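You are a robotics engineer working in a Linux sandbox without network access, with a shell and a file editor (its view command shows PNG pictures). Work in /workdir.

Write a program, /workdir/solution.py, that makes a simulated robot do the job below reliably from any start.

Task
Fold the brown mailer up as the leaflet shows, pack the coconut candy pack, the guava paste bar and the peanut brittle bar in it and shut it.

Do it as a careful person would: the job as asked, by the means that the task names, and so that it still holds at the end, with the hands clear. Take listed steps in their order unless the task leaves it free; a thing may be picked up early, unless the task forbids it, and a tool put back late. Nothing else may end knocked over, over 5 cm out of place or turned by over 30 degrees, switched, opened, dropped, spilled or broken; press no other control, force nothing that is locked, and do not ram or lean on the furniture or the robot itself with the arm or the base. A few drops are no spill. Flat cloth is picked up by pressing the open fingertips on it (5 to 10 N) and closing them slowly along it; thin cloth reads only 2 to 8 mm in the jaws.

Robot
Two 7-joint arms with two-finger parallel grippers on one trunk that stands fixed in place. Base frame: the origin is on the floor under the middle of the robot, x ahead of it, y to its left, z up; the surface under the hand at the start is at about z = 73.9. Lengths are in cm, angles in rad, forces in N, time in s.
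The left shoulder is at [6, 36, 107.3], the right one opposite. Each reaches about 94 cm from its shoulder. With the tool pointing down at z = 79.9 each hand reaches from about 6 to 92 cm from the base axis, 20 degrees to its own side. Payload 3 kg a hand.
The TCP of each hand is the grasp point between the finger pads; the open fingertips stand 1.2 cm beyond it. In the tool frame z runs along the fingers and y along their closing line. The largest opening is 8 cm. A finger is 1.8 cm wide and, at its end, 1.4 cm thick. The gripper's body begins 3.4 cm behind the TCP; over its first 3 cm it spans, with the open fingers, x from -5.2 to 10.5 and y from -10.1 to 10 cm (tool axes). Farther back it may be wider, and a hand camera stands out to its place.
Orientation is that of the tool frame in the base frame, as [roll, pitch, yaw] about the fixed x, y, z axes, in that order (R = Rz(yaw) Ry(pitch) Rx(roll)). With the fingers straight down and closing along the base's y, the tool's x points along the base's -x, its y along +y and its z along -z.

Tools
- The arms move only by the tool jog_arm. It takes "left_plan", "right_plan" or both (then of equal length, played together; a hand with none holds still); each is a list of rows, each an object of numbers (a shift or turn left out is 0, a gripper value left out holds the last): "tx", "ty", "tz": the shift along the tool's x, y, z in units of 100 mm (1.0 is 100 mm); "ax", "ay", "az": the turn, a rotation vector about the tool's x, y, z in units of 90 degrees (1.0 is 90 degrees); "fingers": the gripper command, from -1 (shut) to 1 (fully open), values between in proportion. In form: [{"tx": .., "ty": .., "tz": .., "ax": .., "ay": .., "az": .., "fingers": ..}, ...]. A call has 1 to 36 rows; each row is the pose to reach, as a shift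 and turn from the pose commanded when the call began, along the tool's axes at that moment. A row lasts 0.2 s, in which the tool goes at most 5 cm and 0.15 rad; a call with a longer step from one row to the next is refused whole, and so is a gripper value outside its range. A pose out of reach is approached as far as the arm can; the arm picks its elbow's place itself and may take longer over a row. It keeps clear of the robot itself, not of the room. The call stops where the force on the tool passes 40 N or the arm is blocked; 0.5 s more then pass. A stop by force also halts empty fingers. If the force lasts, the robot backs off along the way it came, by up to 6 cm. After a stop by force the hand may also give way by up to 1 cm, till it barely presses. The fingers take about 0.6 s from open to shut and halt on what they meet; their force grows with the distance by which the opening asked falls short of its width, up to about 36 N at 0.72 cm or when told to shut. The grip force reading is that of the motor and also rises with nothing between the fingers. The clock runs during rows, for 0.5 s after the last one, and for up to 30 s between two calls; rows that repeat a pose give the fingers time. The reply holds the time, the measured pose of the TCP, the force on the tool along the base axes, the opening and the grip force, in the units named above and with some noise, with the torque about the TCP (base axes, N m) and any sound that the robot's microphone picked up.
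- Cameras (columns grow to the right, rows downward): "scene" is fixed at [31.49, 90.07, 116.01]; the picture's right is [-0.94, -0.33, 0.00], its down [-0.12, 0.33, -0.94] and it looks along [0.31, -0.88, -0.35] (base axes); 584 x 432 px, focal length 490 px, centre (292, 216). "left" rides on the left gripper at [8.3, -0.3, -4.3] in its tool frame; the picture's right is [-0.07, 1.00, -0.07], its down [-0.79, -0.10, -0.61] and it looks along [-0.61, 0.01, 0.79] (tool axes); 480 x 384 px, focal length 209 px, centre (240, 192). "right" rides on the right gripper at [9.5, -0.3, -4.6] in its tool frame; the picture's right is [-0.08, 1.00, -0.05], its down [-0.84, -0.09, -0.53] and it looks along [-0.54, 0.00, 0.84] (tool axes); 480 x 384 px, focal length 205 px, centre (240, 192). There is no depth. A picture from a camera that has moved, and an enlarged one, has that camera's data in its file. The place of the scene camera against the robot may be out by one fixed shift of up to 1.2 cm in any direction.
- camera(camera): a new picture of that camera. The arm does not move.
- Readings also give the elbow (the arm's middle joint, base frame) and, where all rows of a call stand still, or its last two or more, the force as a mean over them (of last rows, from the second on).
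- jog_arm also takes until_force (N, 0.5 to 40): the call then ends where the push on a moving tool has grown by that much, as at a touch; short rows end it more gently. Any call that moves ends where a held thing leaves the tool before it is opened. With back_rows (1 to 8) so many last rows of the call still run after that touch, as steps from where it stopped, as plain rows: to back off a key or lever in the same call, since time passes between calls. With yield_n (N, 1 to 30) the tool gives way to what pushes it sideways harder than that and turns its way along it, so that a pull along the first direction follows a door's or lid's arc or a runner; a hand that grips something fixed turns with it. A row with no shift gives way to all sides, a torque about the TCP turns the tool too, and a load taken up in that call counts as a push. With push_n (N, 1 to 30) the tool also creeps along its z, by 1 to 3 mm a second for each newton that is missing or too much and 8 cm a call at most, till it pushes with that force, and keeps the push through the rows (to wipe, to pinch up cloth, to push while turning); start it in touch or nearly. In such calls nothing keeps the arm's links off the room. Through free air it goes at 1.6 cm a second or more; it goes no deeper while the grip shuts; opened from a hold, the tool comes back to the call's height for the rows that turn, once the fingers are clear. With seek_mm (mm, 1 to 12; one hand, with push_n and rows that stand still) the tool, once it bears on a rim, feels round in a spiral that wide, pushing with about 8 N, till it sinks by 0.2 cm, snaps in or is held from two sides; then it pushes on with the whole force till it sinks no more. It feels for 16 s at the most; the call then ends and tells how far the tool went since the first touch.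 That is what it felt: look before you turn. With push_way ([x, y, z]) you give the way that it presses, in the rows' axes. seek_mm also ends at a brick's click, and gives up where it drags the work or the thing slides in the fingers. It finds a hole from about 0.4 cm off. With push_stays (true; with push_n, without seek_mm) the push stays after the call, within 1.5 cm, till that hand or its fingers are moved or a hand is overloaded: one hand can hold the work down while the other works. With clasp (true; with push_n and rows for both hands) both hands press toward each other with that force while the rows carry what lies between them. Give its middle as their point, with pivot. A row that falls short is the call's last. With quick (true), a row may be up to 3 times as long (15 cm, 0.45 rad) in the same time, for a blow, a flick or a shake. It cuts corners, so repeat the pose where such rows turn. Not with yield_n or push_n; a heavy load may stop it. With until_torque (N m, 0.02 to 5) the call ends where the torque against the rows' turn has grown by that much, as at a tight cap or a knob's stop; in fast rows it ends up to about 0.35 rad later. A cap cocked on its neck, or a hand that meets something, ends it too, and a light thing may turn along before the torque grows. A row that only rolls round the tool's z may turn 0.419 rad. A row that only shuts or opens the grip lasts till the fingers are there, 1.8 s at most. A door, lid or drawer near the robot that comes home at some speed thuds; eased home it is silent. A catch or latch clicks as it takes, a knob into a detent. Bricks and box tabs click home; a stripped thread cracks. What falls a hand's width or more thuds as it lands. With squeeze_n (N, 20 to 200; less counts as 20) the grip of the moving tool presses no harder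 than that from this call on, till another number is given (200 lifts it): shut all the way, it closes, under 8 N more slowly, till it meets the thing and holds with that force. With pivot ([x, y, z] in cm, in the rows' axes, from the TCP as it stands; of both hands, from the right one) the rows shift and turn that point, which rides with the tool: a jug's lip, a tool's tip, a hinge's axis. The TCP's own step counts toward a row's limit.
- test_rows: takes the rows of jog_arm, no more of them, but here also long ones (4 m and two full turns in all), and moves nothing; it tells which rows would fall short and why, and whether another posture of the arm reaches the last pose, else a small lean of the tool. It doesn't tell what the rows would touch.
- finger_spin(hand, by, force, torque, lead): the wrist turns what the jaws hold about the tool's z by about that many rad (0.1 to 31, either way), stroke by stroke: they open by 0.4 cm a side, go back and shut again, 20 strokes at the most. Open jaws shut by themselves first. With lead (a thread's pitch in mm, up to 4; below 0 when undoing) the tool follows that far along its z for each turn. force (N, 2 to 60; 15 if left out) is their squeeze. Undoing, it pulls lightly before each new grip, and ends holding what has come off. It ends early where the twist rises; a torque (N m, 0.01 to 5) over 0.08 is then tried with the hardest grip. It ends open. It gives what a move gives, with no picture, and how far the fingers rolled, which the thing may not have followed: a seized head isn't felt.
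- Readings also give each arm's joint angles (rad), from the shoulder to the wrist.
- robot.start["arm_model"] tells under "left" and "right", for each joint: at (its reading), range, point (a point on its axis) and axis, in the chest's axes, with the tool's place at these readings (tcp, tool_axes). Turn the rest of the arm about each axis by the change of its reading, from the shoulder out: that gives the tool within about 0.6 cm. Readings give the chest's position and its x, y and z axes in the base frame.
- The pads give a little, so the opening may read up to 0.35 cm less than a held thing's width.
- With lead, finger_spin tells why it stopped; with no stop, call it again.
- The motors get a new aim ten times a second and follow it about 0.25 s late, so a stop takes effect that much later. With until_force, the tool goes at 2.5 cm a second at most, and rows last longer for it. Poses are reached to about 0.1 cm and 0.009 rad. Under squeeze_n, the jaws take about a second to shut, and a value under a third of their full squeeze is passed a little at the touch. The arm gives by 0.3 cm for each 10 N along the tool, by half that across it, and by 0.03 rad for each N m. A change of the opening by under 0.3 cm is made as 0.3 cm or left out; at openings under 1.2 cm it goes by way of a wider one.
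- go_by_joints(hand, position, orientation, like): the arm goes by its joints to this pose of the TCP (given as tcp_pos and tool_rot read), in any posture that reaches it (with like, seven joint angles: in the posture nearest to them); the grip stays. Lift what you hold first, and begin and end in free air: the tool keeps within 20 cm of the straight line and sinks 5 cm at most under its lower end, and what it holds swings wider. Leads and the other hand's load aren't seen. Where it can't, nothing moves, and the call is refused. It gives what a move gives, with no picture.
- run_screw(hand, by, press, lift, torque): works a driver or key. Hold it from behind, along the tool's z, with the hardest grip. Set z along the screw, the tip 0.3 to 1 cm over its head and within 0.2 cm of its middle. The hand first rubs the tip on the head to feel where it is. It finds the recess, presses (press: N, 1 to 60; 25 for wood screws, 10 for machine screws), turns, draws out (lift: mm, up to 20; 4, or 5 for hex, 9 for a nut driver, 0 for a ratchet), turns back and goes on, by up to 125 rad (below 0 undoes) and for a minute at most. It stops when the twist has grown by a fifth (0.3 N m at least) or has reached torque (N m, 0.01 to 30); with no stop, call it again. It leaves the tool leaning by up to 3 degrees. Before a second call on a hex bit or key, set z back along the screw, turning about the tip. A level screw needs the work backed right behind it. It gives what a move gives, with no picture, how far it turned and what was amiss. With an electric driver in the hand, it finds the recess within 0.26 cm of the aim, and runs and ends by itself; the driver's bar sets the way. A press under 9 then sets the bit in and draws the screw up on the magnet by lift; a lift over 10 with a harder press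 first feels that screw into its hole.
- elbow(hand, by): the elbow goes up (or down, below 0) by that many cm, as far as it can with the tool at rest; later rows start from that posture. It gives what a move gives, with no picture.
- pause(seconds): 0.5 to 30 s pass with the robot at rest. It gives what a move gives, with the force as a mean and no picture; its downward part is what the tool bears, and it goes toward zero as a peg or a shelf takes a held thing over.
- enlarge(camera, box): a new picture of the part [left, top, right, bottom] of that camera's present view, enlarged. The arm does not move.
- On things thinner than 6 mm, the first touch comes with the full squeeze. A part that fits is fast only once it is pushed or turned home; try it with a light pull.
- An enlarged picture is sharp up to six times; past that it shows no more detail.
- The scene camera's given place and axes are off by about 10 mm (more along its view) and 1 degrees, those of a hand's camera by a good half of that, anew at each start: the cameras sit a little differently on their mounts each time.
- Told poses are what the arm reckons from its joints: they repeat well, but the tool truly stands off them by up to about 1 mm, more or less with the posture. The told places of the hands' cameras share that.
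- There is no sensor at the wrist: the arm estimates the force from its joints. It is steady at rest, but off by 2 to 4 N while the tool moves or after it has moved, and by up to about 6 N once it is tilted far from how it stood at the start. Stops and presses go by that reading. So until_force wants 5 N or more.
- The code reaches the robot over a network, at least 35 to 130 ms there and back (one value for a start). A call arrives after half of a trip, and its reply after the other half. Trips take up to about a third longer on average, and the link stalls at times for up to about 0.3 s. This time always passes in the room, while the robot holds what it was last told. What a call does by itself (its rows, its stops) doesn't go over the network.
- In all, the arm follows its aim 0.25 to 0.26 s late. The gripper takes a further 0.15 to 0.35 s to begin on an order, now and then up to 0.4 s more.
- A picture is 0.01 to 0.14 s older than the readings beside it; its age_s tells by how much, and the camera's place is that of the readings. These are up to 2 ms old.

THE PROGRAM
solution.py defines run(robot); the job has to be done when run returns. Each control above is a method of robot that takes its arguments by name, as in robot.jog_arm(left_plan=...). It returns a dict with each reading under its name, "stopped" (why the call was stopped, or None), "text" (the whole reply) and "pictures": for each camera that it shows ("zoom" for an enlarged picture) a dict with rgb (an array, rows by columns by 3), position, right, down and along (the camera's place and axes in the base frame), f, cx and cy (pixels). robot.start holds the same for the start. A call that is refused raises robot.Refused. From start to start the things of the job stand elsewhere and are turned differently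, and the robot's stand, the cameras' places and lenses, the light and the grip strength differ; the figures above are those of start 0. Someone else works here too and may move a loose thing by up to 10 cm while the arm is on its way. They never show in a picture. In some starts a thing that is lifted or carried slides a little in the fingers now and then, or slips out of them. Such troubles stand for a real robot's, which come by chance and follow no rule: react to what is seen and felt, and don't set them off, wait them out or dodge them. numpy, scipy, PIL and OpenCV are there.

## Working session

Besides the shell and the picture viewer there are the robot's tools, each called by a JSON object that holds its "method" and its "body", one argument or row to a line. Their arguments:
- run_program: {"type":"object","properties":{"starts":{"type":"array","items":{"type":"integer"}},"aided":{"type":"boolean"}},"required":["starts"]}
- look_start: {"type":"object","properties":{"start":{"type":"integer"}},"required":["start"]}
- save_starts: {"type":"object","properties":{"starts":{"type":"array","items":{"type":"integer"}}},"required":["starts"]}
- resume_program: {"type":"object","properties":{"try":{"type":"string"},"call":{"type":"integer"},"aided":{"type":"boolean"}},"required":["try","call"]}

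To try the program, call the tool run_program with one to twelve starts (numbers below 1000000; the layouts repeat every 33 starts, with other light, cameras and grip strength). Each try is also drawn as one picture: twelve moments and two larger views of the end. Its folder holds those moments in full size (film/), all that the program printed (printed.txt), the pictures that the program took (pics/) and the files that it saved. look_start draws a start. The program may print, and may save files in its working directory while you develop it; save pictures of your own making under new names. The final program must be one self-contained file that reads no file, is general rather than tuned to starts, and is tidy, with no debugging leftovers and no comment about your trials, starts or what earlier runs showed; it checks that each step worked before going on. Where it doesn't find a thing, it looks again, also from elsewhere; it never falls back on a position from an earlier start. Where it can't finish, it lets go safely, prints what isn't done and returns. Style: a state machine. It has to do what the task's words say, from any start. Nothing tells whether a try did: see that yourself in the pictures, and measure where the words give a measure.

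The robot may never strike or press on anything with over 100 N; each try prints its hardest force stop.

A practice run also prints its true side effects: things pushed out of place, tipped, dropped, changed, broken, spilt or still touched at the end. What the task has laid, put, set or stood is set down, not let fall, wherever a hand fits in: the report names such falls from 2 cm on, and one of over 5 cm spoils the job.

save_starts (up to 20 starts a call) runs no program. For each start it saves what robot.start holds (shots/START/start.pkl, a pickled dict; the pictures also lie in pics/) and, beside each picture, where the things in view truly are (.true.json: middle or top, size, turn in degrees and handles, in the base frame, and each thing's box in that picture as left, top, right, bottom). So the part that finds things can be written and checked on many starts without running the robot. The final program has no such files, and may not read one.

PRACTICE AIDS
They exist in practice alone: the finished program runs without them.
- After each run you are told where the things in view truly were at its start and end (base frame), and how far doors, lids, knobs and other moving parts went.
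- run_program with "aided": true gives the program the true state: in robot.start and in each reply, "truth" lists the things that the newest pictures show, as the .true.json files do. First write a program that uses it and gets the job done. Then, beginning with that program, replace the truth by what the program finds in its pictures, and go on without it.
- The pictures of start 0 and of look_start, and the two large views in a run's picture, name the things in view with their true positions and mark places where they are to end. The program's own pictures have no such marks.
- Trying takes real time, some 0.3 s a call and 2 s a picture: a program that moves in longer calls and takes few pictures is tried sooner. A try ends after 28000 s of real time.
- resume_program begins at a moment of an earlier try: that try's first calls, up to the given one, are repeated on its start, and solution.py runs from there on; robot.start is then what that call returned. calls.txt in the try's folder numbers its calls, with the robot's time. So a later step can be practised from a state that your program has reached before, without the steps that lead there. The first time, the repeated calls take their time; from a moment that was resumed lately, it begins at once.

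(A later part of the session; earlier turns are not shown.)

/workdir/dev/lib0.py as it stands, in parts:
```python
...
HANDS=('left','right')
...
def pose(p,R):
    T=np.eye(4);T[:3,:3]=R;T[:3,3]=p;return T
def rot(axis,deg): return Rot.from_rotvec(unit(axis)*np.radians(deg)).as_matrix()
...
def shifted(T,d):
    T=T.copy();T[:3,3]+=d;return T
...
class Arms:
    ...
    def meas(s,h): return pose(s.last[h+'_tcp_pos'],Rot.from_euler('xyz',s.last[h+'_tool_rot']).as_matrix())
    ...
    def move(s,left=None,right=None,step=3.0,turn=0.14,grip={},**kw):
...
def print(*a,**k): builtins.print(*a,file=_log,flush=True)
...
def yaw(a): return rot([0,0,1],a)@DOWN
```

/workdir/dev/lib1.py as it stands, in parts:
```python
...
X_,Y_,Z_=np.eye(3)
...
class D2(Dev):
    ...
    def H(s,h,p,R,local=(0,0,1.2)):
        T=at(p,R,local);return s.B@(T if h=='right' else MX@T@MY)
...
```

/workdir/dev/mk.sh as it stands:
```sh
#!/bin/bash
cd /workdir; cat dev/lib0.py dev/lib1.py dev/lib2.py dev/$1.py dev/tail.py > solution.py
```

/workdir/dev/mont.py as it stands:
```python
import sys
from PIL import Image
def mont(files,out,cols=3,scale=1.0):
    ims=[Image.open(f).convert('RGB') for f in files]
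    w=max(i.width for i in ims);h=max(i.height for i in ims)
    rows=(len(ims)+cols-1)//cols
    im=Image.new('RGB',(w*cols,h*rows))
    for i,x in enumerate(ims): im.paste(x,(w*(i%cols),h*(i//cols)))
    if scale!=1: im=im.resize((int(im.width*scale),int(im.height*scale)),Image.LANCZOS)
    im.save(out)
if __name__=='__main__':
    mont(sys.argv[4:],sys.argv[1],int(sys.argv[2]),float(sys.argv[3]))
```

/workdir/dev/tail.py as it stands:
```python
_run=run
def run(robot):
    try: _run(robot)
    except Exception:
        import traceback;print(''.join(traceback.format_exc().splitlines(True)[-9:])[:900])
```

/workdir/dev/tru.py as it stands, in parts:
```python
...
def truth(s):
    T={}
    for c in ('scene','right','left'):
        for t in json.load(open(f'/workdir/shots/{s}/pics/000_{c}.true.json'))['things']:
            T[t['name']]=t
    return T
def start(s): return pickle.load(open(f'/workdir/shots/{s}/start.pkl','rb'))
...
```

```bash
cd /workdir; for i in 10 11 12 13 14 15 16 17 18 19 20 21 22 23 24 25 26 27 28; do echo "## e$i"; cat dev/e$i.py; done | cut -c1-260 | head -150; cat dev/kin.py dev/tru.py
```

```text
## e10
def run(robot):
    A=Dev(robot);P=A.P
    A.move(left=shifted(A.cmd['left'],[0,25,5]))
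    def trial(tag,R,w,loc,p,d,dz=.15,turn=0):
      try:
        A.B=boxframe(A.last);B0=A.B.copy();p=np.array([*p,0.])
        A.move(right=P(p+[0,0,1.5],R,loc),grip={'right':w})
        A.move(right=[P(p+[0,0,.7],R,loc),P(p+[0,0,dz],R,loc)],step=.5);o=[]
        for s in (0,.2,1):
            if s:A.move(right=P(p+[*(s*np.array(d)),dz],rot([0,0,1],s*turn)@R,loc),step=.6,turn=.07)
            D=np.linalg.inv(B0)@boxframe(A.last)
            o.append(f"{(np.linalg.inv(B0)@A.meas('right')@[*loc,1])[:3]-p} {(B0[:3,:3].T@A.force('right')).round()}")
        print(tag,d,turn,'->',D[:2,3],round(np.degrees(np.arctan2(D[1,0],D[0,0]))),*o)
      except RuntimeError: A.sync();print(tag,'stopped',A.force('right'))
      A.move(right=shifted(A.cmd['right'],[0,0,1.5]))
    R0=yaw(90);c=(0,0,1.2);e=(.86,0,1.2)
    trial('flat open',R0,8,c,(3,0),(3,0))
    trial('flat open',R0,8,c,(3,0),(-3,0))
    trial('flat closed',R0,0,c,(3,0),(-3,0))
    trial('flat closed',R0,0,c,(3,0),(0,3))
    for t in (4,20):
        R=rot([0,1,0],t)@R0
        trial(f'tilt{t} open',R,8,e,(3,0),(3,0))
        trial(f'tilt{t} open',R,8,e,(3,0),(-3,0))
        trial(f'tilt{t} open',R,8,e,(3,0),(0,-3))
        trial(f'tilt{t} open hard',R,8,e,(3,0),(0,3),-.1)
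    R=rot([0,1,0],25)@R0
    trial('slot',R,4.6,e,(9.25,0),(-3,0),-.1)
    trial('slot',R,4.6,e,(9.25,0),(0,0),-.1,15)
## e11
def run(robot):
    A=D2(robot);A.look()
    align(A,(49,-7,-90));liftfront(A);flip(A)
## e12
def run(robot):
    A=D2(robot,73.875)
    RL=rot(Y_,25)@yaw(90);X=5.5;e=(.86,0,1.2)
    A.move(left=A.H('left',[1,0,2],RL,e),right=[A.H('right',[15,-10,4],yaw(90)),front(A,'right',X,0,8.1,3,8,2)],grip={'right':8,'left':7})
    for ov,t,dz in ((.7,3,.05),(.7,3,.05),(.4,3,.05),(.25,3,.05)):
      try:
        A.look()
        A.go('left',[A.H('left',[1,0,.9],RL,e),A.H('left',[1.1,-.1,-.7],RL,e)],step=.3);A.look();A.rep(f'--- {ov} {t} {dz}',['left'])
        F=lambda a,L,t,dz=dz:front(A,'right',X,a,L,t,8,dz)
        A.go('right',[F(0,8.1,t),F(0,7.45-ov,t)],step=.7);A.rep('pre')
        for a in ((2,4),(7,10),(14,18),(23,28)):
            A.go('right',[F(b,7.45-ov,t-.35*b) for b in a]);A.rep(f'up {a[1]} {(A.meas("right")-A.cmd["right"])[:3,3]}',['right'])
            if tru(A.last)['front wall']['now']<a[1]/2:break
        A.go('right',[F(28,9,0)]);A.rep('off',[])
        A.up('left',2)
        A.go('right',[A.H('right',[X,-16,4],yaw(90)),A.H('right',[X,-16,1],yaw(90)),A.H('right',[X,-16,.2],yaw(90))],step=.7);A.wait(3);A.up('right',2);A.rep('flat',[])
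      except RuntimeError: A.sync();A.up('right',2);A.up('left',2)
## e13
def run(robot):
    A=D2(robot,73.875)
    RL=yaw(180);X=5;HP=[3,22]
    A.move(left=A.H('left',[*HP,2],RL),right=[A.H('right',[15,-10,4],yaw(90)),front(A,'right',X,0,8.1,3,8,2)],grip={'right':8,'left':8})
    A.go('left',[A.H('left',[*HP,.9],RL),A.H('left',[*HP,-.4],RL)],step=.35);A.look();A.rep('press',['left'])
    E=lambda y,z,t:A.H('right',[X,y,z],rot(X_,t)@yaw(90),(0,4,1.2))
    ov=.3
    A.go('right',[E(-13.8,.08,3),E(-13.1+ov,.08,3)],step=.7);A.rep('pre')
    for z,t in ((1,1),(2,1),(3.5,10),(3.8,35)):
        A.go('right',E(-13.1+ov+z*z/38,z,t),step=.5);A.rep(f'z{z}',['right'])
    A.go('right',front(A,'right',X,55,5.2,35,0),step=.5);A.rep('in',['right']);A.snap((0,0,5),22)
    A.go('right',[A.cmd['right']],0);A.rep('pinch');print(A.last['right_width'],A.last['right_torque'])
    A.go('right',[front(A,'right',X,a,5.2,90-a,0) for a in (67,78,90)]);A.rep('90');print(A.last['right_width'],A.last['right_torque'])
    def Q(a,c=0): t=np.radians(a);r=11.3-c;return A.H('right',[X,5.65-r*np.cos(t),5.35+r*np.sin(t)],yaw(90))
    r=robot.test_rows(right_plan=A.rows('right',[Q(a) for a in range(10,171,10)]));print(r['text'][:400])
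    for a in (30,60,90,120):
        A.go('right',[Q(b,.05) for b in (a-20,a-10,a)]);A.rep(f'Q{a}');print(A.last['right_width'],A.last['right_torque'])
    A.snap((0,8,10),28)
## e14
def run(robot):
    A=D2(robot,73.875)
    def test(**p):
        r=robot.test_rows(**{h+'_plan':A.rows(h,v) for h,v in p.items()})
        k=[v for k,v in r.items() if 'fall short' in k]
        return 'ok' if not k else str(k[0])[:6]+str(k[0])[str(k[0]).index('('):][:45]
    L0=A.H('left',[30,5,20],yaw(120))
    for X in (22,26,30,34):
        for Y in (-15,-5):
            print(X,Y,[test(right=[pose([40,Y,85],A.B[:3,:3]@yaw(90))]+[pose([X,Y,76],A.B[:3,:3]@rot(X_,t)@yaw(90)) for t in (0,10,20,30,40,50)],left=[L0]*7)])
    for BX,BY in ((38,-5),(46,-5)):
        A.B=pose([BX,BY,73.875],rot(Z_,-90))
        def Q(a,X=7.5): t=np.radians(a);r=11.3;return A.H('right',[X,5.65-r*np.cos(t),5.35+r*np.sin(t)],yaw(90))
        for hx,t,yw in ((3,0,180),(8,0,180),(8,15,180),(8,25,180),(8,0,90),(8,20,90),(8,0,0)):
            T=A.H('left',[hx,20,0],rot(Y_,t)@yaw(yw))
            print(BX,hx,t,yw,test(right=[Q(0)]*2+[Q(a) for a in range(10,171,20)],left=[L0]+[T]*10))
## e15
def run(robot):
    A=D2(robot,73.875)
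    align(A,(41.4,-4.5,-90))
    RL=yaw(180);X=7.5;HP=[6,20]
    E=lambda y,z,t:A.H('right',[X,y,z],rot(X_,t)@yaw(90),(0,4,1.2))
    A.move(left=A.H('left',[*HP,2],RL),right=[A.H('right',[15,-10,4],yaw(90)),E(-14.2,2,25)],grip={'right':8,'left':4})
    A.go('left',[A.H('left',[*HP,.9],RL),A.H('left',[*HP,-.7],RL)],step=.35);A.look();A.rep('press',['left'])
    A.go('right',[E(-14.2,-.9,25),E(-12.4,-.9,25),E(-12.2,1,30)],step=1);A.rep('under')
    A.go('right',front(A,'right',X,55,5.2,35,0),step=.5);A.rep('in',['right']);A.snap((0,0,5),22)
    A.go('right',[A.cmd['right']],0);A.rep('pinch');print(A.last['right_width'],A.last['right_torque'])
    A.go('right',[front(A,'right',X,a,5.2,90-a,0) for a in (67,78,90)]);A.rep('90');print(A.last['right_width'],A.last['right_torque'])
    def Q(a,c=0): t=np.radians(a);r=11.3-c;return A.H('right',[X,5.65-r*np.cos(t),5.35+r*np.sin(t)],yaw(90))
    for a in (30,60,90,120,150):
        A.go('right',[Q(b,.05) for b in (a-20,a-10,a)]);A.rep(f'Q{a}');print(A.last['right_width'],A.last['right_torque'])
        if a in(90,150):A.snap((0,8,10),28)
## e16
def run(robot):
    A=D2(robot,73.885)
    scoop(A);flip(A);A.wait(3);A.rep('later',[]);print(tru(A.last)['back wall']['now']);A.wait(20);A.rep('later',[]);print(tru(A.last)['back wall']['now'])
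## e17
def run(robot):
    A=D2(robot,73.885)
    X=7.5;L=4.6
    def Q(a,c=-.1): t=np.radians(a);r=11.3-c;return A.H('left',[X,5.65-r*np.cos(t),L+.15+r*np.sin(t)],yaw(90))
    A.B=np.eye(4);A.B=A.meas('left')@np.linalg.inv(Q(120));print(A.B)
    A.B=pose([*A.B[:2,3],73.885],rot(Z_,-91.1));A.rep('s')
    A.cmd['right'][2,3]-=1
    for a in (130,138,146,152,158):
        A.go('left',shifted(Q(a),[0,0,.6]));A.rep(f'Q{a}');print(tq(A,'left'),A.last['left_tcp_pos'],tru(A.last)['front wall']['pivot'])
    robot.camera(camera='left')
## e18
def run(robot):
    A=D2(robot,73.885)
    scoop(A);flip(A,25);nudge(A,'right');A.wait(10);A.rep('later',[])
## e19
def run(robot):
    A=D2(robot,73.885);A.cmd['left'][2,3]-=.45;h='right'
    G=lambda x,z:A.H(h,[x,0,z],yaw(0))
    A.go(h,G(9.45,3.8),1.3);A.rep('loose '+tq(A,h),[h]);wt(A,h)
    for z in (3.5,3.2,2.9,2.6,2.3):
        A.go(h,G(9.45,z),step=.15);A.rep(f'z{z} '+tq(A,h),[h]);wt(A,'right')
    print(A.last['text'][:1500])
    A.go(h,[A.cmd[h]],.6);A.rep('sq '+tq(A,h),[h]);wt(A,h);print([k for k in A.last])
    A.go(h,G(9.45,3.8));A.go(h,[A.cmd[h]],4);A.rep('open '+tq(A,h),[h]);wt(A,h)
    A.snap((9,0,5),12)
## e20
def run(robot):
    A=D2(robot);z=A.B[2,3]
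    s,x=edge(survey(A),z);A.look()
    a=-np.degrees(np.arctan(s));Y=-8;n=np.array([1,-s])/np.hypot(1,s);c=np.array([x+s*Y,Y])+n*(13.1-2.9)
    align(A,(*c,a-90));scoop(A)
    X=7.5;L=4.6
    A.go('right',[shifted(A.cmd['right'],[0,0,3]),A.H('right',[20,5,14],yaw(90))],4)
    A.go('left',[front(A,'left',X,a,L,90-a,0) for a in (67,78,90)]);A.go('left',shifted(A.cmd['left'],[0,0,-.4]));A.rep('down',['left']);A.look()
    frontear(A,'right',90);frontear(A,'right',150)
    A.go('left',[A.cmd['left']],8);A.rep('open',[])
## e21
def run(robot):
    A=D2(robot,73.885);A.cmd['left'][2,3]-=.2
    A.up('right',7);handover(A,'right');frontear(A,'left');backear(A,'left');side(A,'left');roll(A,'left');A.snap((0,0,8),20)
## e22
import numpy as np,pickle
from scipy.spatial.transform import Rotation as Rot
def rv(a,q):
    K=np.array([[0,-a[2],a[1]],[a[2],0,-a[0]],[-a[1],a[0],0]]);return np.eye(3)+np.sin(q)*K+(1-np.cos(q))*K@K
class Kin:
    def __init__(s,start,h):
        m=start['arm_model'][h];C=np.array(start['chest axes']).T;c=np.array(start['chest position'])
        s.q0=np.array(m['at']);s.lim=np.array(m['range']);s.p=np.array(m['point'])@C.T+c;s.a=np.array(m['axis'])@C.T;s.a/=np.linalg.norm(s.a,axis=1)[:,None]
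        s.tcp=C@m['tcp']+c;s.R=C@np.array(m['tool_axes']).T
    def fk(s,q):
        R=np.eye(3);t=np.zeros(3);P=[];A=[]
        for i in range(7):
            P.append(R@s.p[i]+t);A.append(R@s.a[i]);Ri=rv(s.a[i],q[i]-s.q0[i]);t=R@(s.p[i]-Ri@s.p[i])+t;R=R@Ri
        T=np.eye(4);T[:3,:3]=R@s.R;T[:3,3]=R@s.tcp+t
        return T,np.array(P),np.array(A)
    def ik(s,G,q,n=40):
        q=q.copy();mid=s.lim.mean(1);half=(s.lim[:,1]-s.lim[:,0])/2
        for _ in range(n):
            T,P,A=s.fk(q);e=np.r_[(G[:3,3]-T[:3,3])/30,Rot.from_matrix(G[:3,:3]@T[:3,:3].T).as_rotvec()]
            J=np.vstack([np.cross(A,T[:3,3]-P).T/30,A.T]);u=(q-mid)/half
            Ji=J.T@np.linalg.inv(J@J.T+1e-3*np.eye(6));dq=Ji@e-(np.eye(7)-Ji@J)@(u**9)*.3
            q=np.clip(q+dq*min(1,.3/max(abs(dq).max(),1e-9)),s.lim[:,0],s.lim[:,1])
            if abs(dq).max()<2e-3:break
        T=s.fk(q)[0]
        return q,np.linalg.norm(G[:3,3]-T[:3,3])+10*Rot.from_matrix(G[:3,:3]@T[:3,:3].T).magnitude()
    def margin(s,q):
        m=np.minimum(q-s.lim[:,0],s.lim[:,1]-q);return m.min(),int(m.argmin())+1
import json,pickle,glob
def truth(s):
    T={}
    for c in ('scene','right','left'):
        for t in json.load(open(f'/workdir/shots/{s}/pics/000_{c}.true.json'))['things']:
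            T[t['name']]=t
    return T
def start(s): return pickle.load(open(f'/workdir/shots/{s}/start.pkl','rb'))
if __name__=='__main__':
    names=set()
    for s in range(33):
        T=truth(s); d=start(s); names|=set(T)
        m=T['brown mailer']
        print(s,m['centre'],m.get('size'),m.get('yaw'),len(T),'|',[(T[n]['centre'][:2]) if n in T else None for n in ('coconut candy pack','guava paste bar','peanut brittle bar')], d['left_tcp_pos'],d['right_tcp_pos'], d['pictures']['scene']['position'])
    print(names)
```

```bash
cd /workdir; for i in 22 23 24 25 26 27 28; do echo "## e$i"; cat dev/e$i.py; done | cut -c1-260; python3 dev/mont.py tmp/a.png 3 1.0 shots/19/pics/000_scene.png shots/19/pics/000_left.png shots/19/pics/000_right.png shots/12/pics/000_scene.png shots/12/pics/000_left.png shots/12/pics/000_right.png; cat dev/topview.py; python3 -c "
import sys;sys.path.insert(0,'dev')
from tru import *
T=truth(19)
for n,t in T.items():
    if 'mailer ' not in n or 'lid' in n: print(t)
d=start(19);print([k for k in d]);print({k:v for k,v in d['pictures']['left'].items() if k!='rgb'})"
```

```text
## e22
def run(robot):
    A=D2(robot,73.885);A.cmd['right'][2,3]-=.2;A.rep('start')
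    seat(A,'left');lidback(A,'left');A.snap((0,5,8),20)
## e23
def run(robot):
    A=D2(robot,73.885);A.cmd['right'][2,3]-=.2;A.rep('start')
    palm(A,'left');retilt(A,'right');pack(A,'left','peanut brittle bar',(46.9,25.9),-145,0)
## e24
def run(robot):
    A=D2(robot,73.885);A.cmd['right'][2,3]-=.2;A.rep('start')
    palm(A,'left');wing(A,'left');handover(A,'left');A.look();palm(A,'right')
    pack(A,'right','guava paste bar',(40,-48.1),180,1);pack(A,'right','coconut candy pack',(55.5,-48.6),61.8,2);wing(A,'right');A.snap((0,3,8),20)
## e25
def run(robot):
    A=D2(robot,73.885);A.cmd['right'][2,3]-=.2;h='left';F=LID(-50)
    P=lambda a,r=4.6:shifted(HF(A,h,F@pose([8.7,0,0],rot(Z_,-a)),[r,0,6.4],rot(Y_,75)@yaw(-90)),[0,12,0])
    for T in [A.H(h,[22,-1,16],yaw(-25)),A.H(h,[30,6,14],rot(Y_,35)@yaw(-60))]+[P(a) for a in range(0,106,15)]:
        A.go(h,T);print(np.array(A.last['left_joint angles']),A.last['left_elbow'])
## e26
def run(robot):
    A=D2(robot,73.885);h='right';name='coconut candy pack'
    A.move(left=pose([30,30,105],WD))
    for x,t,w in ((1.5,12,3.2),(0,0,3.2),(2.5,5,2.6)):
        c=tru(A.last)[name];k=np.array(c['corners'])[:,:2];d=k[0]+k[1]-k[2]-k[3]
        F=pose([*c['centre'][:2],73.885],rot(Z_,np.degrees(np.arctan2(d[1],d[0]))));W=lambda dz:F@at([x,0,dz],rot(Y_,t)@yaw(90));A.B=F
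        A.go(h,[W(8),W(.4)],8);A.go(h,[A.cmd[h]]*4,(6,w));print(w,A.last[h+'_width'],A.last[h+'_grip_force'])
        A.go(h,[W(6),F@at([x,0,8],yaw(90))]);A.wait(3);print(A.last[h+'_width'],A.last[h+'_grip_force'],tru(A.last).get(name));A.snap((0,0,6),10)
        A.go(h,[W(4),W(.4)]);A.go(h,[A.cmd[h]],5.4);A.go(h,W(12));print(tru(A.last).get(name))
## e27
def run(robot):
    A=D2(robot,73.885);A.cmd['left'][2,3]-=.2;A.rep('start')
    clamp(A,'left');shut(A,'right')
## e28
def run(robot):
    A=D2(robot,73.885);A.cmd['left'][2,3]-=.3;A.rep('start')
    tuckin(A,'right')
import sys; sys.path.insert(0,'dev')
from tru import *
import numpy as np,cv2
def top(s,S=3.2):
    d=start(s);z=truth(s)['brown mailer']['foot_top_z'][0]
    Y,X=np.meshgrid(np.arange(70,-80,-1/S),np.arange(115,5,-1/S));P=np.stack([X,Y,0*X+z],-1);out=np.zeros(X.shape+(3,),np.uint8)
    for c in ('scene','right','left'):
        p=d['pictures'][c];q=P-p['position'];w=q@p['along'];u=(q@p['right']/w*p['f']+p['cx']-.5).astype('f');v=(q@p['down']/w*p['f']+p['cy']-.5).astype('f')
        im=cv2.remap(p['rgb'],u,v,cv2.INTER_LINEAR);m=(w>0)&(u>1)&(v>1)&(u<p['rgb'].shape[1]-2)&(v<(265 if c!='scene' else 430));out[m]=im[m]
    for x in range(20,111,10):
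        for y in range(-70,70,10): cv2.circle(out,(int((70-y)*S),int((115-x)*S)),2 if (x==50 or y==0) else 1,(255,255,255),-1)
    cv2.putText(out,str(s),(5,22),0,.8,(255,255,0),2)
    return out
if __name__=='__main__':
    L=[top(int(s)) for s in sys.argv[2:]];c=int(sys.argv[1])
    while len(L)%c:L.append(L[0]*0)
    cv2.imwrite('tmp/a.png',np.vstack([np.hstack(L[i:i+c]) for i in range(0,len(L),c)])[...,::-1])
{'name': 'brown mailer', 'centre': [67.3, 6.6, 74.6], 'size': [19.6, 11.3, 0.3], 'yaw': 120.0, 'tilt': 0, 'foot_top_z': [74.5, 74.8], 'box': [90, 111, 231, 212]}
{'name': 'coconut candy pack', 'centre': [81.1, -29.5, 75.3], 'corners': [[77.3, -34.1, 74.5], [82.4, -35.3, 74.5], [84.9, -24.9, 74.5], [79.8, -23.6, 74.5]], 'top_z': 76.1, 'box': [0, 210, 23, 236]}
{'name': 'guava paste bar', 'centre': [55.6, -38.1, 75.4], 'size': [9.8, 4.7, 1.8], 'yaw': 84.0, 'tilt': 0, 'foot_top_z': [74.5, 76.2]}
{'name': 'peanut brittle bar', 'centre': [55.6, 33.8, 75.2], 'size': [9.3, 4.3, 1.5], 'yaw': -132.0, 'tilt': 0, 'foot_top_z': [74.5, 76.0], 'box': [323, 70, 391, 148]}
{'name': 'brown mailer right lid wing', 'centre': [45.4, 7.2, 74.6], 'handles': [[43.0, 9.3, 74.6]], 'moves': 'turns', 'axis': [0.86, 0.5, 0.0], 'pivot': [46.9, 4.9, 74.6], 'now': 0.0, 'shut_open': [90.0, 0.0], 'box': [111, 0, 168, 55]}
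{'name': 'brown mailer lid', 'centre': [51.1, -2.7, 74.6], 'moves': 'turns', 'axis': [-0.5, 0.86, 0.0], 'pivot': [55.9, 0.0, 74.6], 'now': -0.0, 'shut_open': [90.0, 0.0], 'box': [0, 0, 149, 121]}
{'name': 'brown mailer left lid wing', 'centre': [57.0, -12.6, 74.6], 'handles': [[57.6, -15.8, 74.6]], 'moves': 'turns', 'axis': [-0.86, -0.5, 0.0], 'pivot': [55.6, -10.2, 74.6], 'now': 0.0, 'shut_open': [90.0, 0.0], 'box': [0, 72, 50, 123]}
['stopped', 'text', 't', 'left_tcp_pos', 'left_tool_rot', 'left_ft_force', 'left_torque', 'left_width', 'left_grip_force', 'left_joint angles', 'left_elbow', 'right_tcp_pos', 'right_tool_rot', 'right_ft_force', 'right_torque', 'right_width', 'right_grip_force', 'right_joint angles', 'right_elbow', 'chest position', 'chest axes', 'pictures', 'arm_model']
{'position': array([ 47.48,  19.11, 103.9 ]), 'right': array([-0.0808,  0.9964, -0.0257]), 'down': array([0.7794, 0.0792, 0.6215]), 'along': array([ 0.6213,  0.0302, -0.783 ]), 'f': 217.3, 'cx': 240.0, 'cy': 192.0, 'age_s': 0.089}
```

View /workdir/tmp/a.png

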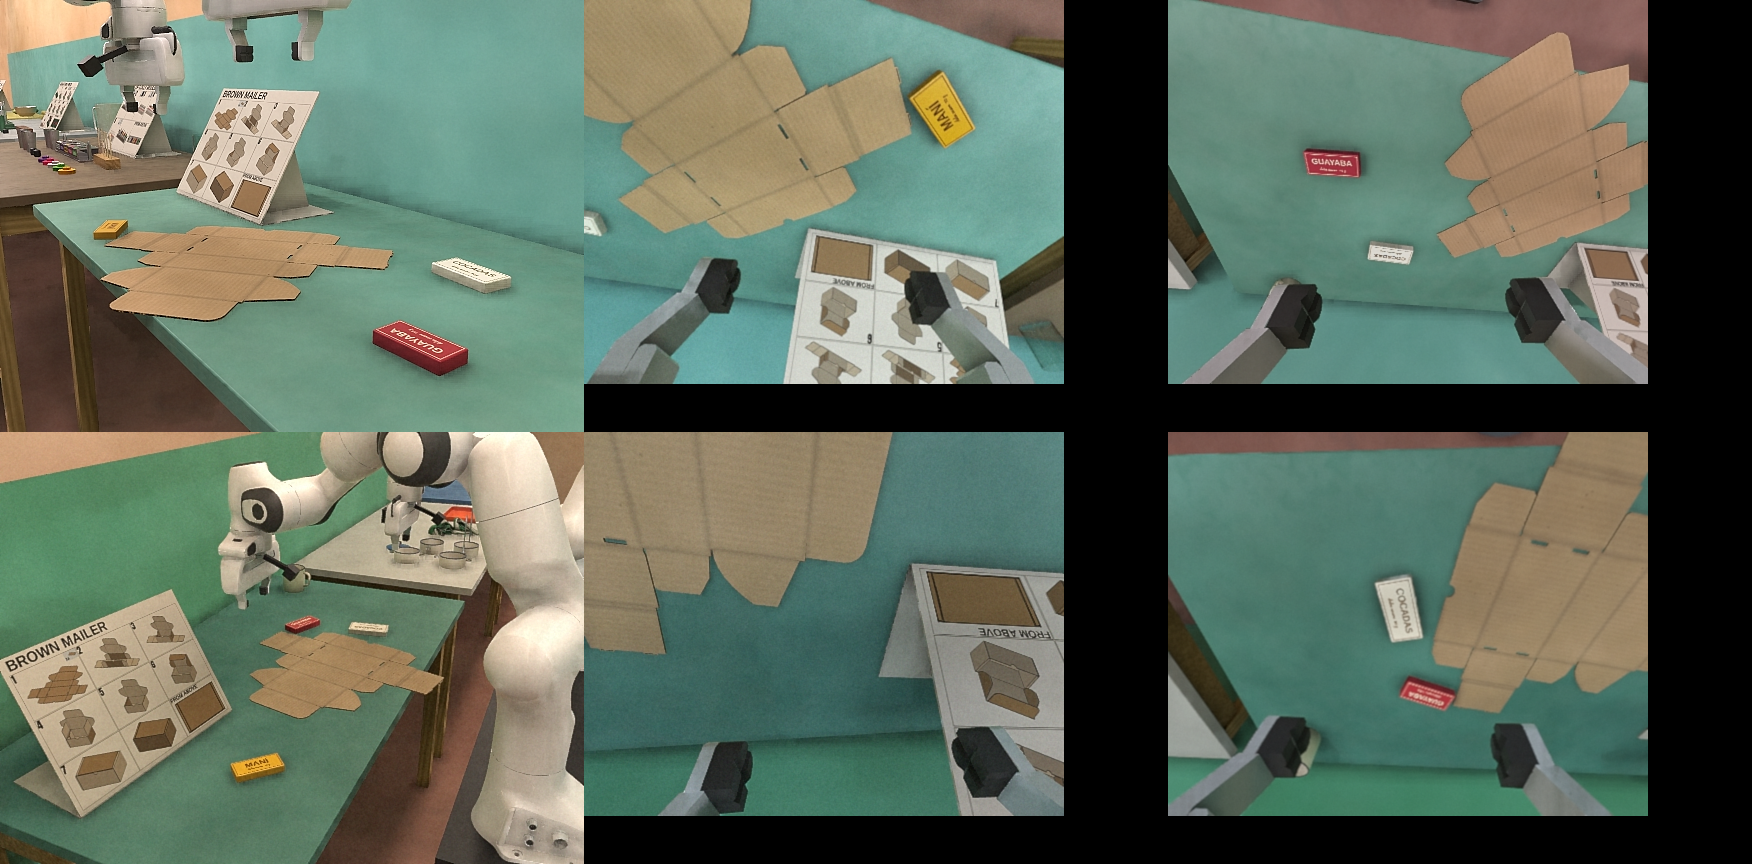

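```bash
cd /workdir; python3 - <<'E'
import sys;sys.path.insert(0,'dev')
from tru import *
import pickle
names=set()
for s in range(33): names|=set(truth(s))
print([n for n in names if 'mailer' not in n])
for s in (0,19):
  for n,t in truth(s).items():
    if 'mailer' not in n: print(t)
print(pickle.load(open('dev/blankposes.pkl','rb')))
E
cat dev/geo.py | head -40; ls runs | tail -5; cat runs/074_start0/printed.txt | cut -c1-600 | head
```

```text
['guava paste bar', 'peanut brittle bar', 'leaflet', 'coconut candy pack']
{'name': 'coconut candy pack', 'centre': [55.5, -48.6, 74.7], 'corners': [[50.5, -52.2, 73.9], [55.3, -54.8, 73.9], [60.5, -45.1, 73.9], [55.7, -42.5, 73.9]], 'top_z': 75.5}
{'name': 'guava paste bar', 'centre': [36.4, -34.7, 74.7], 'size': [9.7, 4.6, 1.6], 'yaw': 133.0, 'tilt': 0, 'foot_top_z': [73.9, 75.5]}
{'name': 'peanut brittle bar', 'centre': [47.3, 25.6, 74.6], 'size': [9.9, 4.5, 1.5], 'yaw': -139.0, 'tilt': 0, 'foot_top_z': [73.9, 75.4], 'box': [343, 56, 411, 139]}
{'name': 'coconut candy pack', 'centre': [81.1, -29.5, 75.3], 'corners': [[77.3, -34.1, 74.5], [82.4, -35.3, 74.5], [84.9, -24.9, 74.5], [79.8, -23.6, 74.5]], 'top_z': 76.1, 'box': [0, 210, 23, 236]}
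{'name': 'guava paste bar', 'centre': [55.6, -38.1, 75.4], 'size': [9.8, 4.7, 1.8], 'yaw': 84.0, 'tilt': 0, 'foot_top_z': [74.5, 76.2]}
{'name': 'peanut brittle bar', 'centre': [55.6, 33.8, 75.2], 'size': [9.3, 4.3, 1.5], 'yaw': -132.0, 'tilt': 0, 'foot_top_z': [74.5, 76.0], 'box': [323, 70, 391, 148]}
{0: (array([54.88065388, -8.85748408]), np.float64(-2.194263879100328)), 1: (array([59.90974491, -7.78143693]), np.float64(0.09034241967537733)), 2: (array([53.74365413,  5.82824683]), np.float64(-1.0266501263161318)), 3: (array([ 46.73034831, -10.14318278]), np.float64(-1.9652355365761687)), 4: (array([61.39845775, -0.69360353]), np.float64(-0.906551618729287)), 5: (array([ 40.91891295, -10.66395999]), np.float64(-1.974022349887121)), 6: (array([41.38351181, -2.82350573]), np.float64(-1.9245648661511172)), 7: (array([47.27580094,  8.3495905 ]), np.float64(-2.0938615807679275)), 8: (array([ 47.85755932, -10.72375979]), np.float64(-1.7328943265419479)), 9: (array([47.28012396, 15.2408331 ]), np.float64(-1.337611148714941)), 10: (array([54.08715735, 15.53468708]), np.float64(-1.8235646944840325)), 11: (array([43.38669104,  2.54549048]), np.float64(-2.026945500146128)), 12: (array([ 54.23763309, -11.17096106]), np.float64(-0.18978965502273928)), 13: (array([ 43.57721721, -31.65511022]), np.float64(-1.3927060146495933)), 14: (array([ 57.03890349, -20.93019021]), np.float64(-0.44626978680799856)), 15: (array([56.41007576, -8.30227307]), np.float64(-0.8150507522731967)), 16: (array([39.93373871, -0.63229079]), np.float64(-1.0476119218420066)), 17: (array([48.72801949,  5.47669198]), np.float64(-2.097252912776507)), 18: (array([ 52.08517696, -16.26171815]), np.float64(0.08873508552100216)), 19: (array([67.26635701,  6.6288568 ]), np.float64(2.096353001017375)), 20: (array([ 34.98490983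, -21.0193272 ]), np.float64(-2.152221499355921)), 21: (array([57.28684161, 12.11322103]), np.float64(-1.2961387778161422)), 22: (array([56.9115495 , -7.56614459]), np.float64(-2.1972690954124516)), 23: (array([ 36.2557663 , -12.79400772]), np.float64(-1.5954160865844897)), 24: (array([40.9451898 , -7.43644333]), np.float64(-2.110686236155961)), 25: (array([56.32799594,  1.10889176]), np.float64(-2.064025910480993)), 26: (array([ 54.30345075, -10.63609521]), np.float64(2.2003679444806865)), 27: (array([54.02127346,  7.53050325]), np.float64(-1.6423368325174474)), 28: (array([53.22175759,  4.53244925]), np.float64(-1.741235589894766)), 29: (array([54.14075576, -3.73927846]), np.float64(0.3914875245951315)), 30: (array([43.77101722,  2.89151066]), np.float64(-1.9745519200105714)), 31: (array([56.87086918, -9.83738102]), np.float64(-0.9281081070598053)), 32: (array([45.59187735, 12.29526371]), np.float64(-1.9793689260107623))}
import sys; sys.path.insert(0,'dev')
from tru import *
import numpy as np, collections
D={}
for s in range(33):
    T=truth(s); m=T['brown mailer']; a=np.radians(m['yaw']); 
    P={('base','centre'):m['centre'],('inside','top'):T['brown mailer inside']['top']}
    for n,t in T.items():
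        if 'pivot' in t:
            P[(n[13:],'pivot')]=t['pivot'];P[(n[13:],'centre')]=t['centre']
            if 'handles' in t:P[(n[13:],'handle')]=t['handles'][0]
    D[s]=[np.array(m['centre'][:2]),a,{k:np.array(v[:2]) for k,v in P.items()}]
R=lambda a:np.array([[np.cos(a),-np.sin(a)],[np.sin(a),np.cos(a)]])
for it in range(5):
    L=collections.defaultdict(list)
    for c,a,P in D.values():
        for k,v in P.items(): L[k].append(R(-a)@(v-c))
    M={k:np.mean(v,0) for k,v in L.items()}
    for s,(c,a,P) in D.items():
        A=np.array([M[k] for k in P]);B=np.array(list(P.values()))
        A0=A-A.mean(0);B0=B-B.mean(0)
        a=np.arctan2((A0[:,0]*B0[:,1]-A0[:,1]*B0[:,0]).sum(),(A0*B0).sum()); D[s][1]=a; D[s][0]=B.mean(0)-R(a)@A.mean(0)
for k in sorted(M): print(k,M[k].round(2),np.std(L[k],0).round(2),len(L[k]))
pickle.dump({s:(D[s][0],D[s][1]) for s in D},open('dev/blankposes.pkl','wb'))
for s in range(33):
    T=truth(s)
    o=[]
    for n in ('coconut candy pack','guava paste bar','peanut brittle bar'):
        t=T[n]
        if 'size' in t:o.append(t['size'])
        else:
            c=np.array(t['corners']);o.append(sorted([round(float(np.linalg.norm(c[1]-c[0])),1),round(float(np.linalg.norm(c[2]-c[1])),1),round(t['top_z']-float(c[0,2]),1)])[::-1])
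    print(s,o, {k:v for k,v in T['leaflet'].items() if k not in('name','box')} if 'leaflet' in T else '')
070_start0
071_start0
072_start0
073_start0
074_start0
```

```bash
cd /workdir; cat > dev/e30.py <<'E'
def run(robot):
    A=D2(robot);A.B=pose([0,0,0],rot(Z_,-90));out=[]
    def shot(tag):
        for h in HANDS:
            r=robot.camera(camera=h);out.append((tag,h,r['pictures'][h],A.meas(h),r.get('truth')))
    for h in HANDS: out.append(('start',h,robot.start['pictures'][h],A.meas(h),robot.start.get('truth')))
    A.move(**{h:shifted(A.cmd[h],[0,0,max(0,108-A.cmd[h][2,3])]) for h in HANDS},step=4.5)
    for tag,p,R in (('wide',[27,44,116],rot(X_,-15)@yaw(0)),('side',[18,52,106],yaw(90)),('back',[24,62,108],rot(X_,15)@yaw(180))):
        A.move(**{h:A.H(h,p,R) for h in HANDS},step=4.5);shot(tag);print(tag,A.last['t'],np.array(A.last['left_joint angles']),np.array(A.last['right_joint angles']))
    pickle.dump((out,robot.start['pictures']['scene']),open('survey.pkl','wb'))
E
bash dev/mk.sh e30
```

```text
(no output)
```

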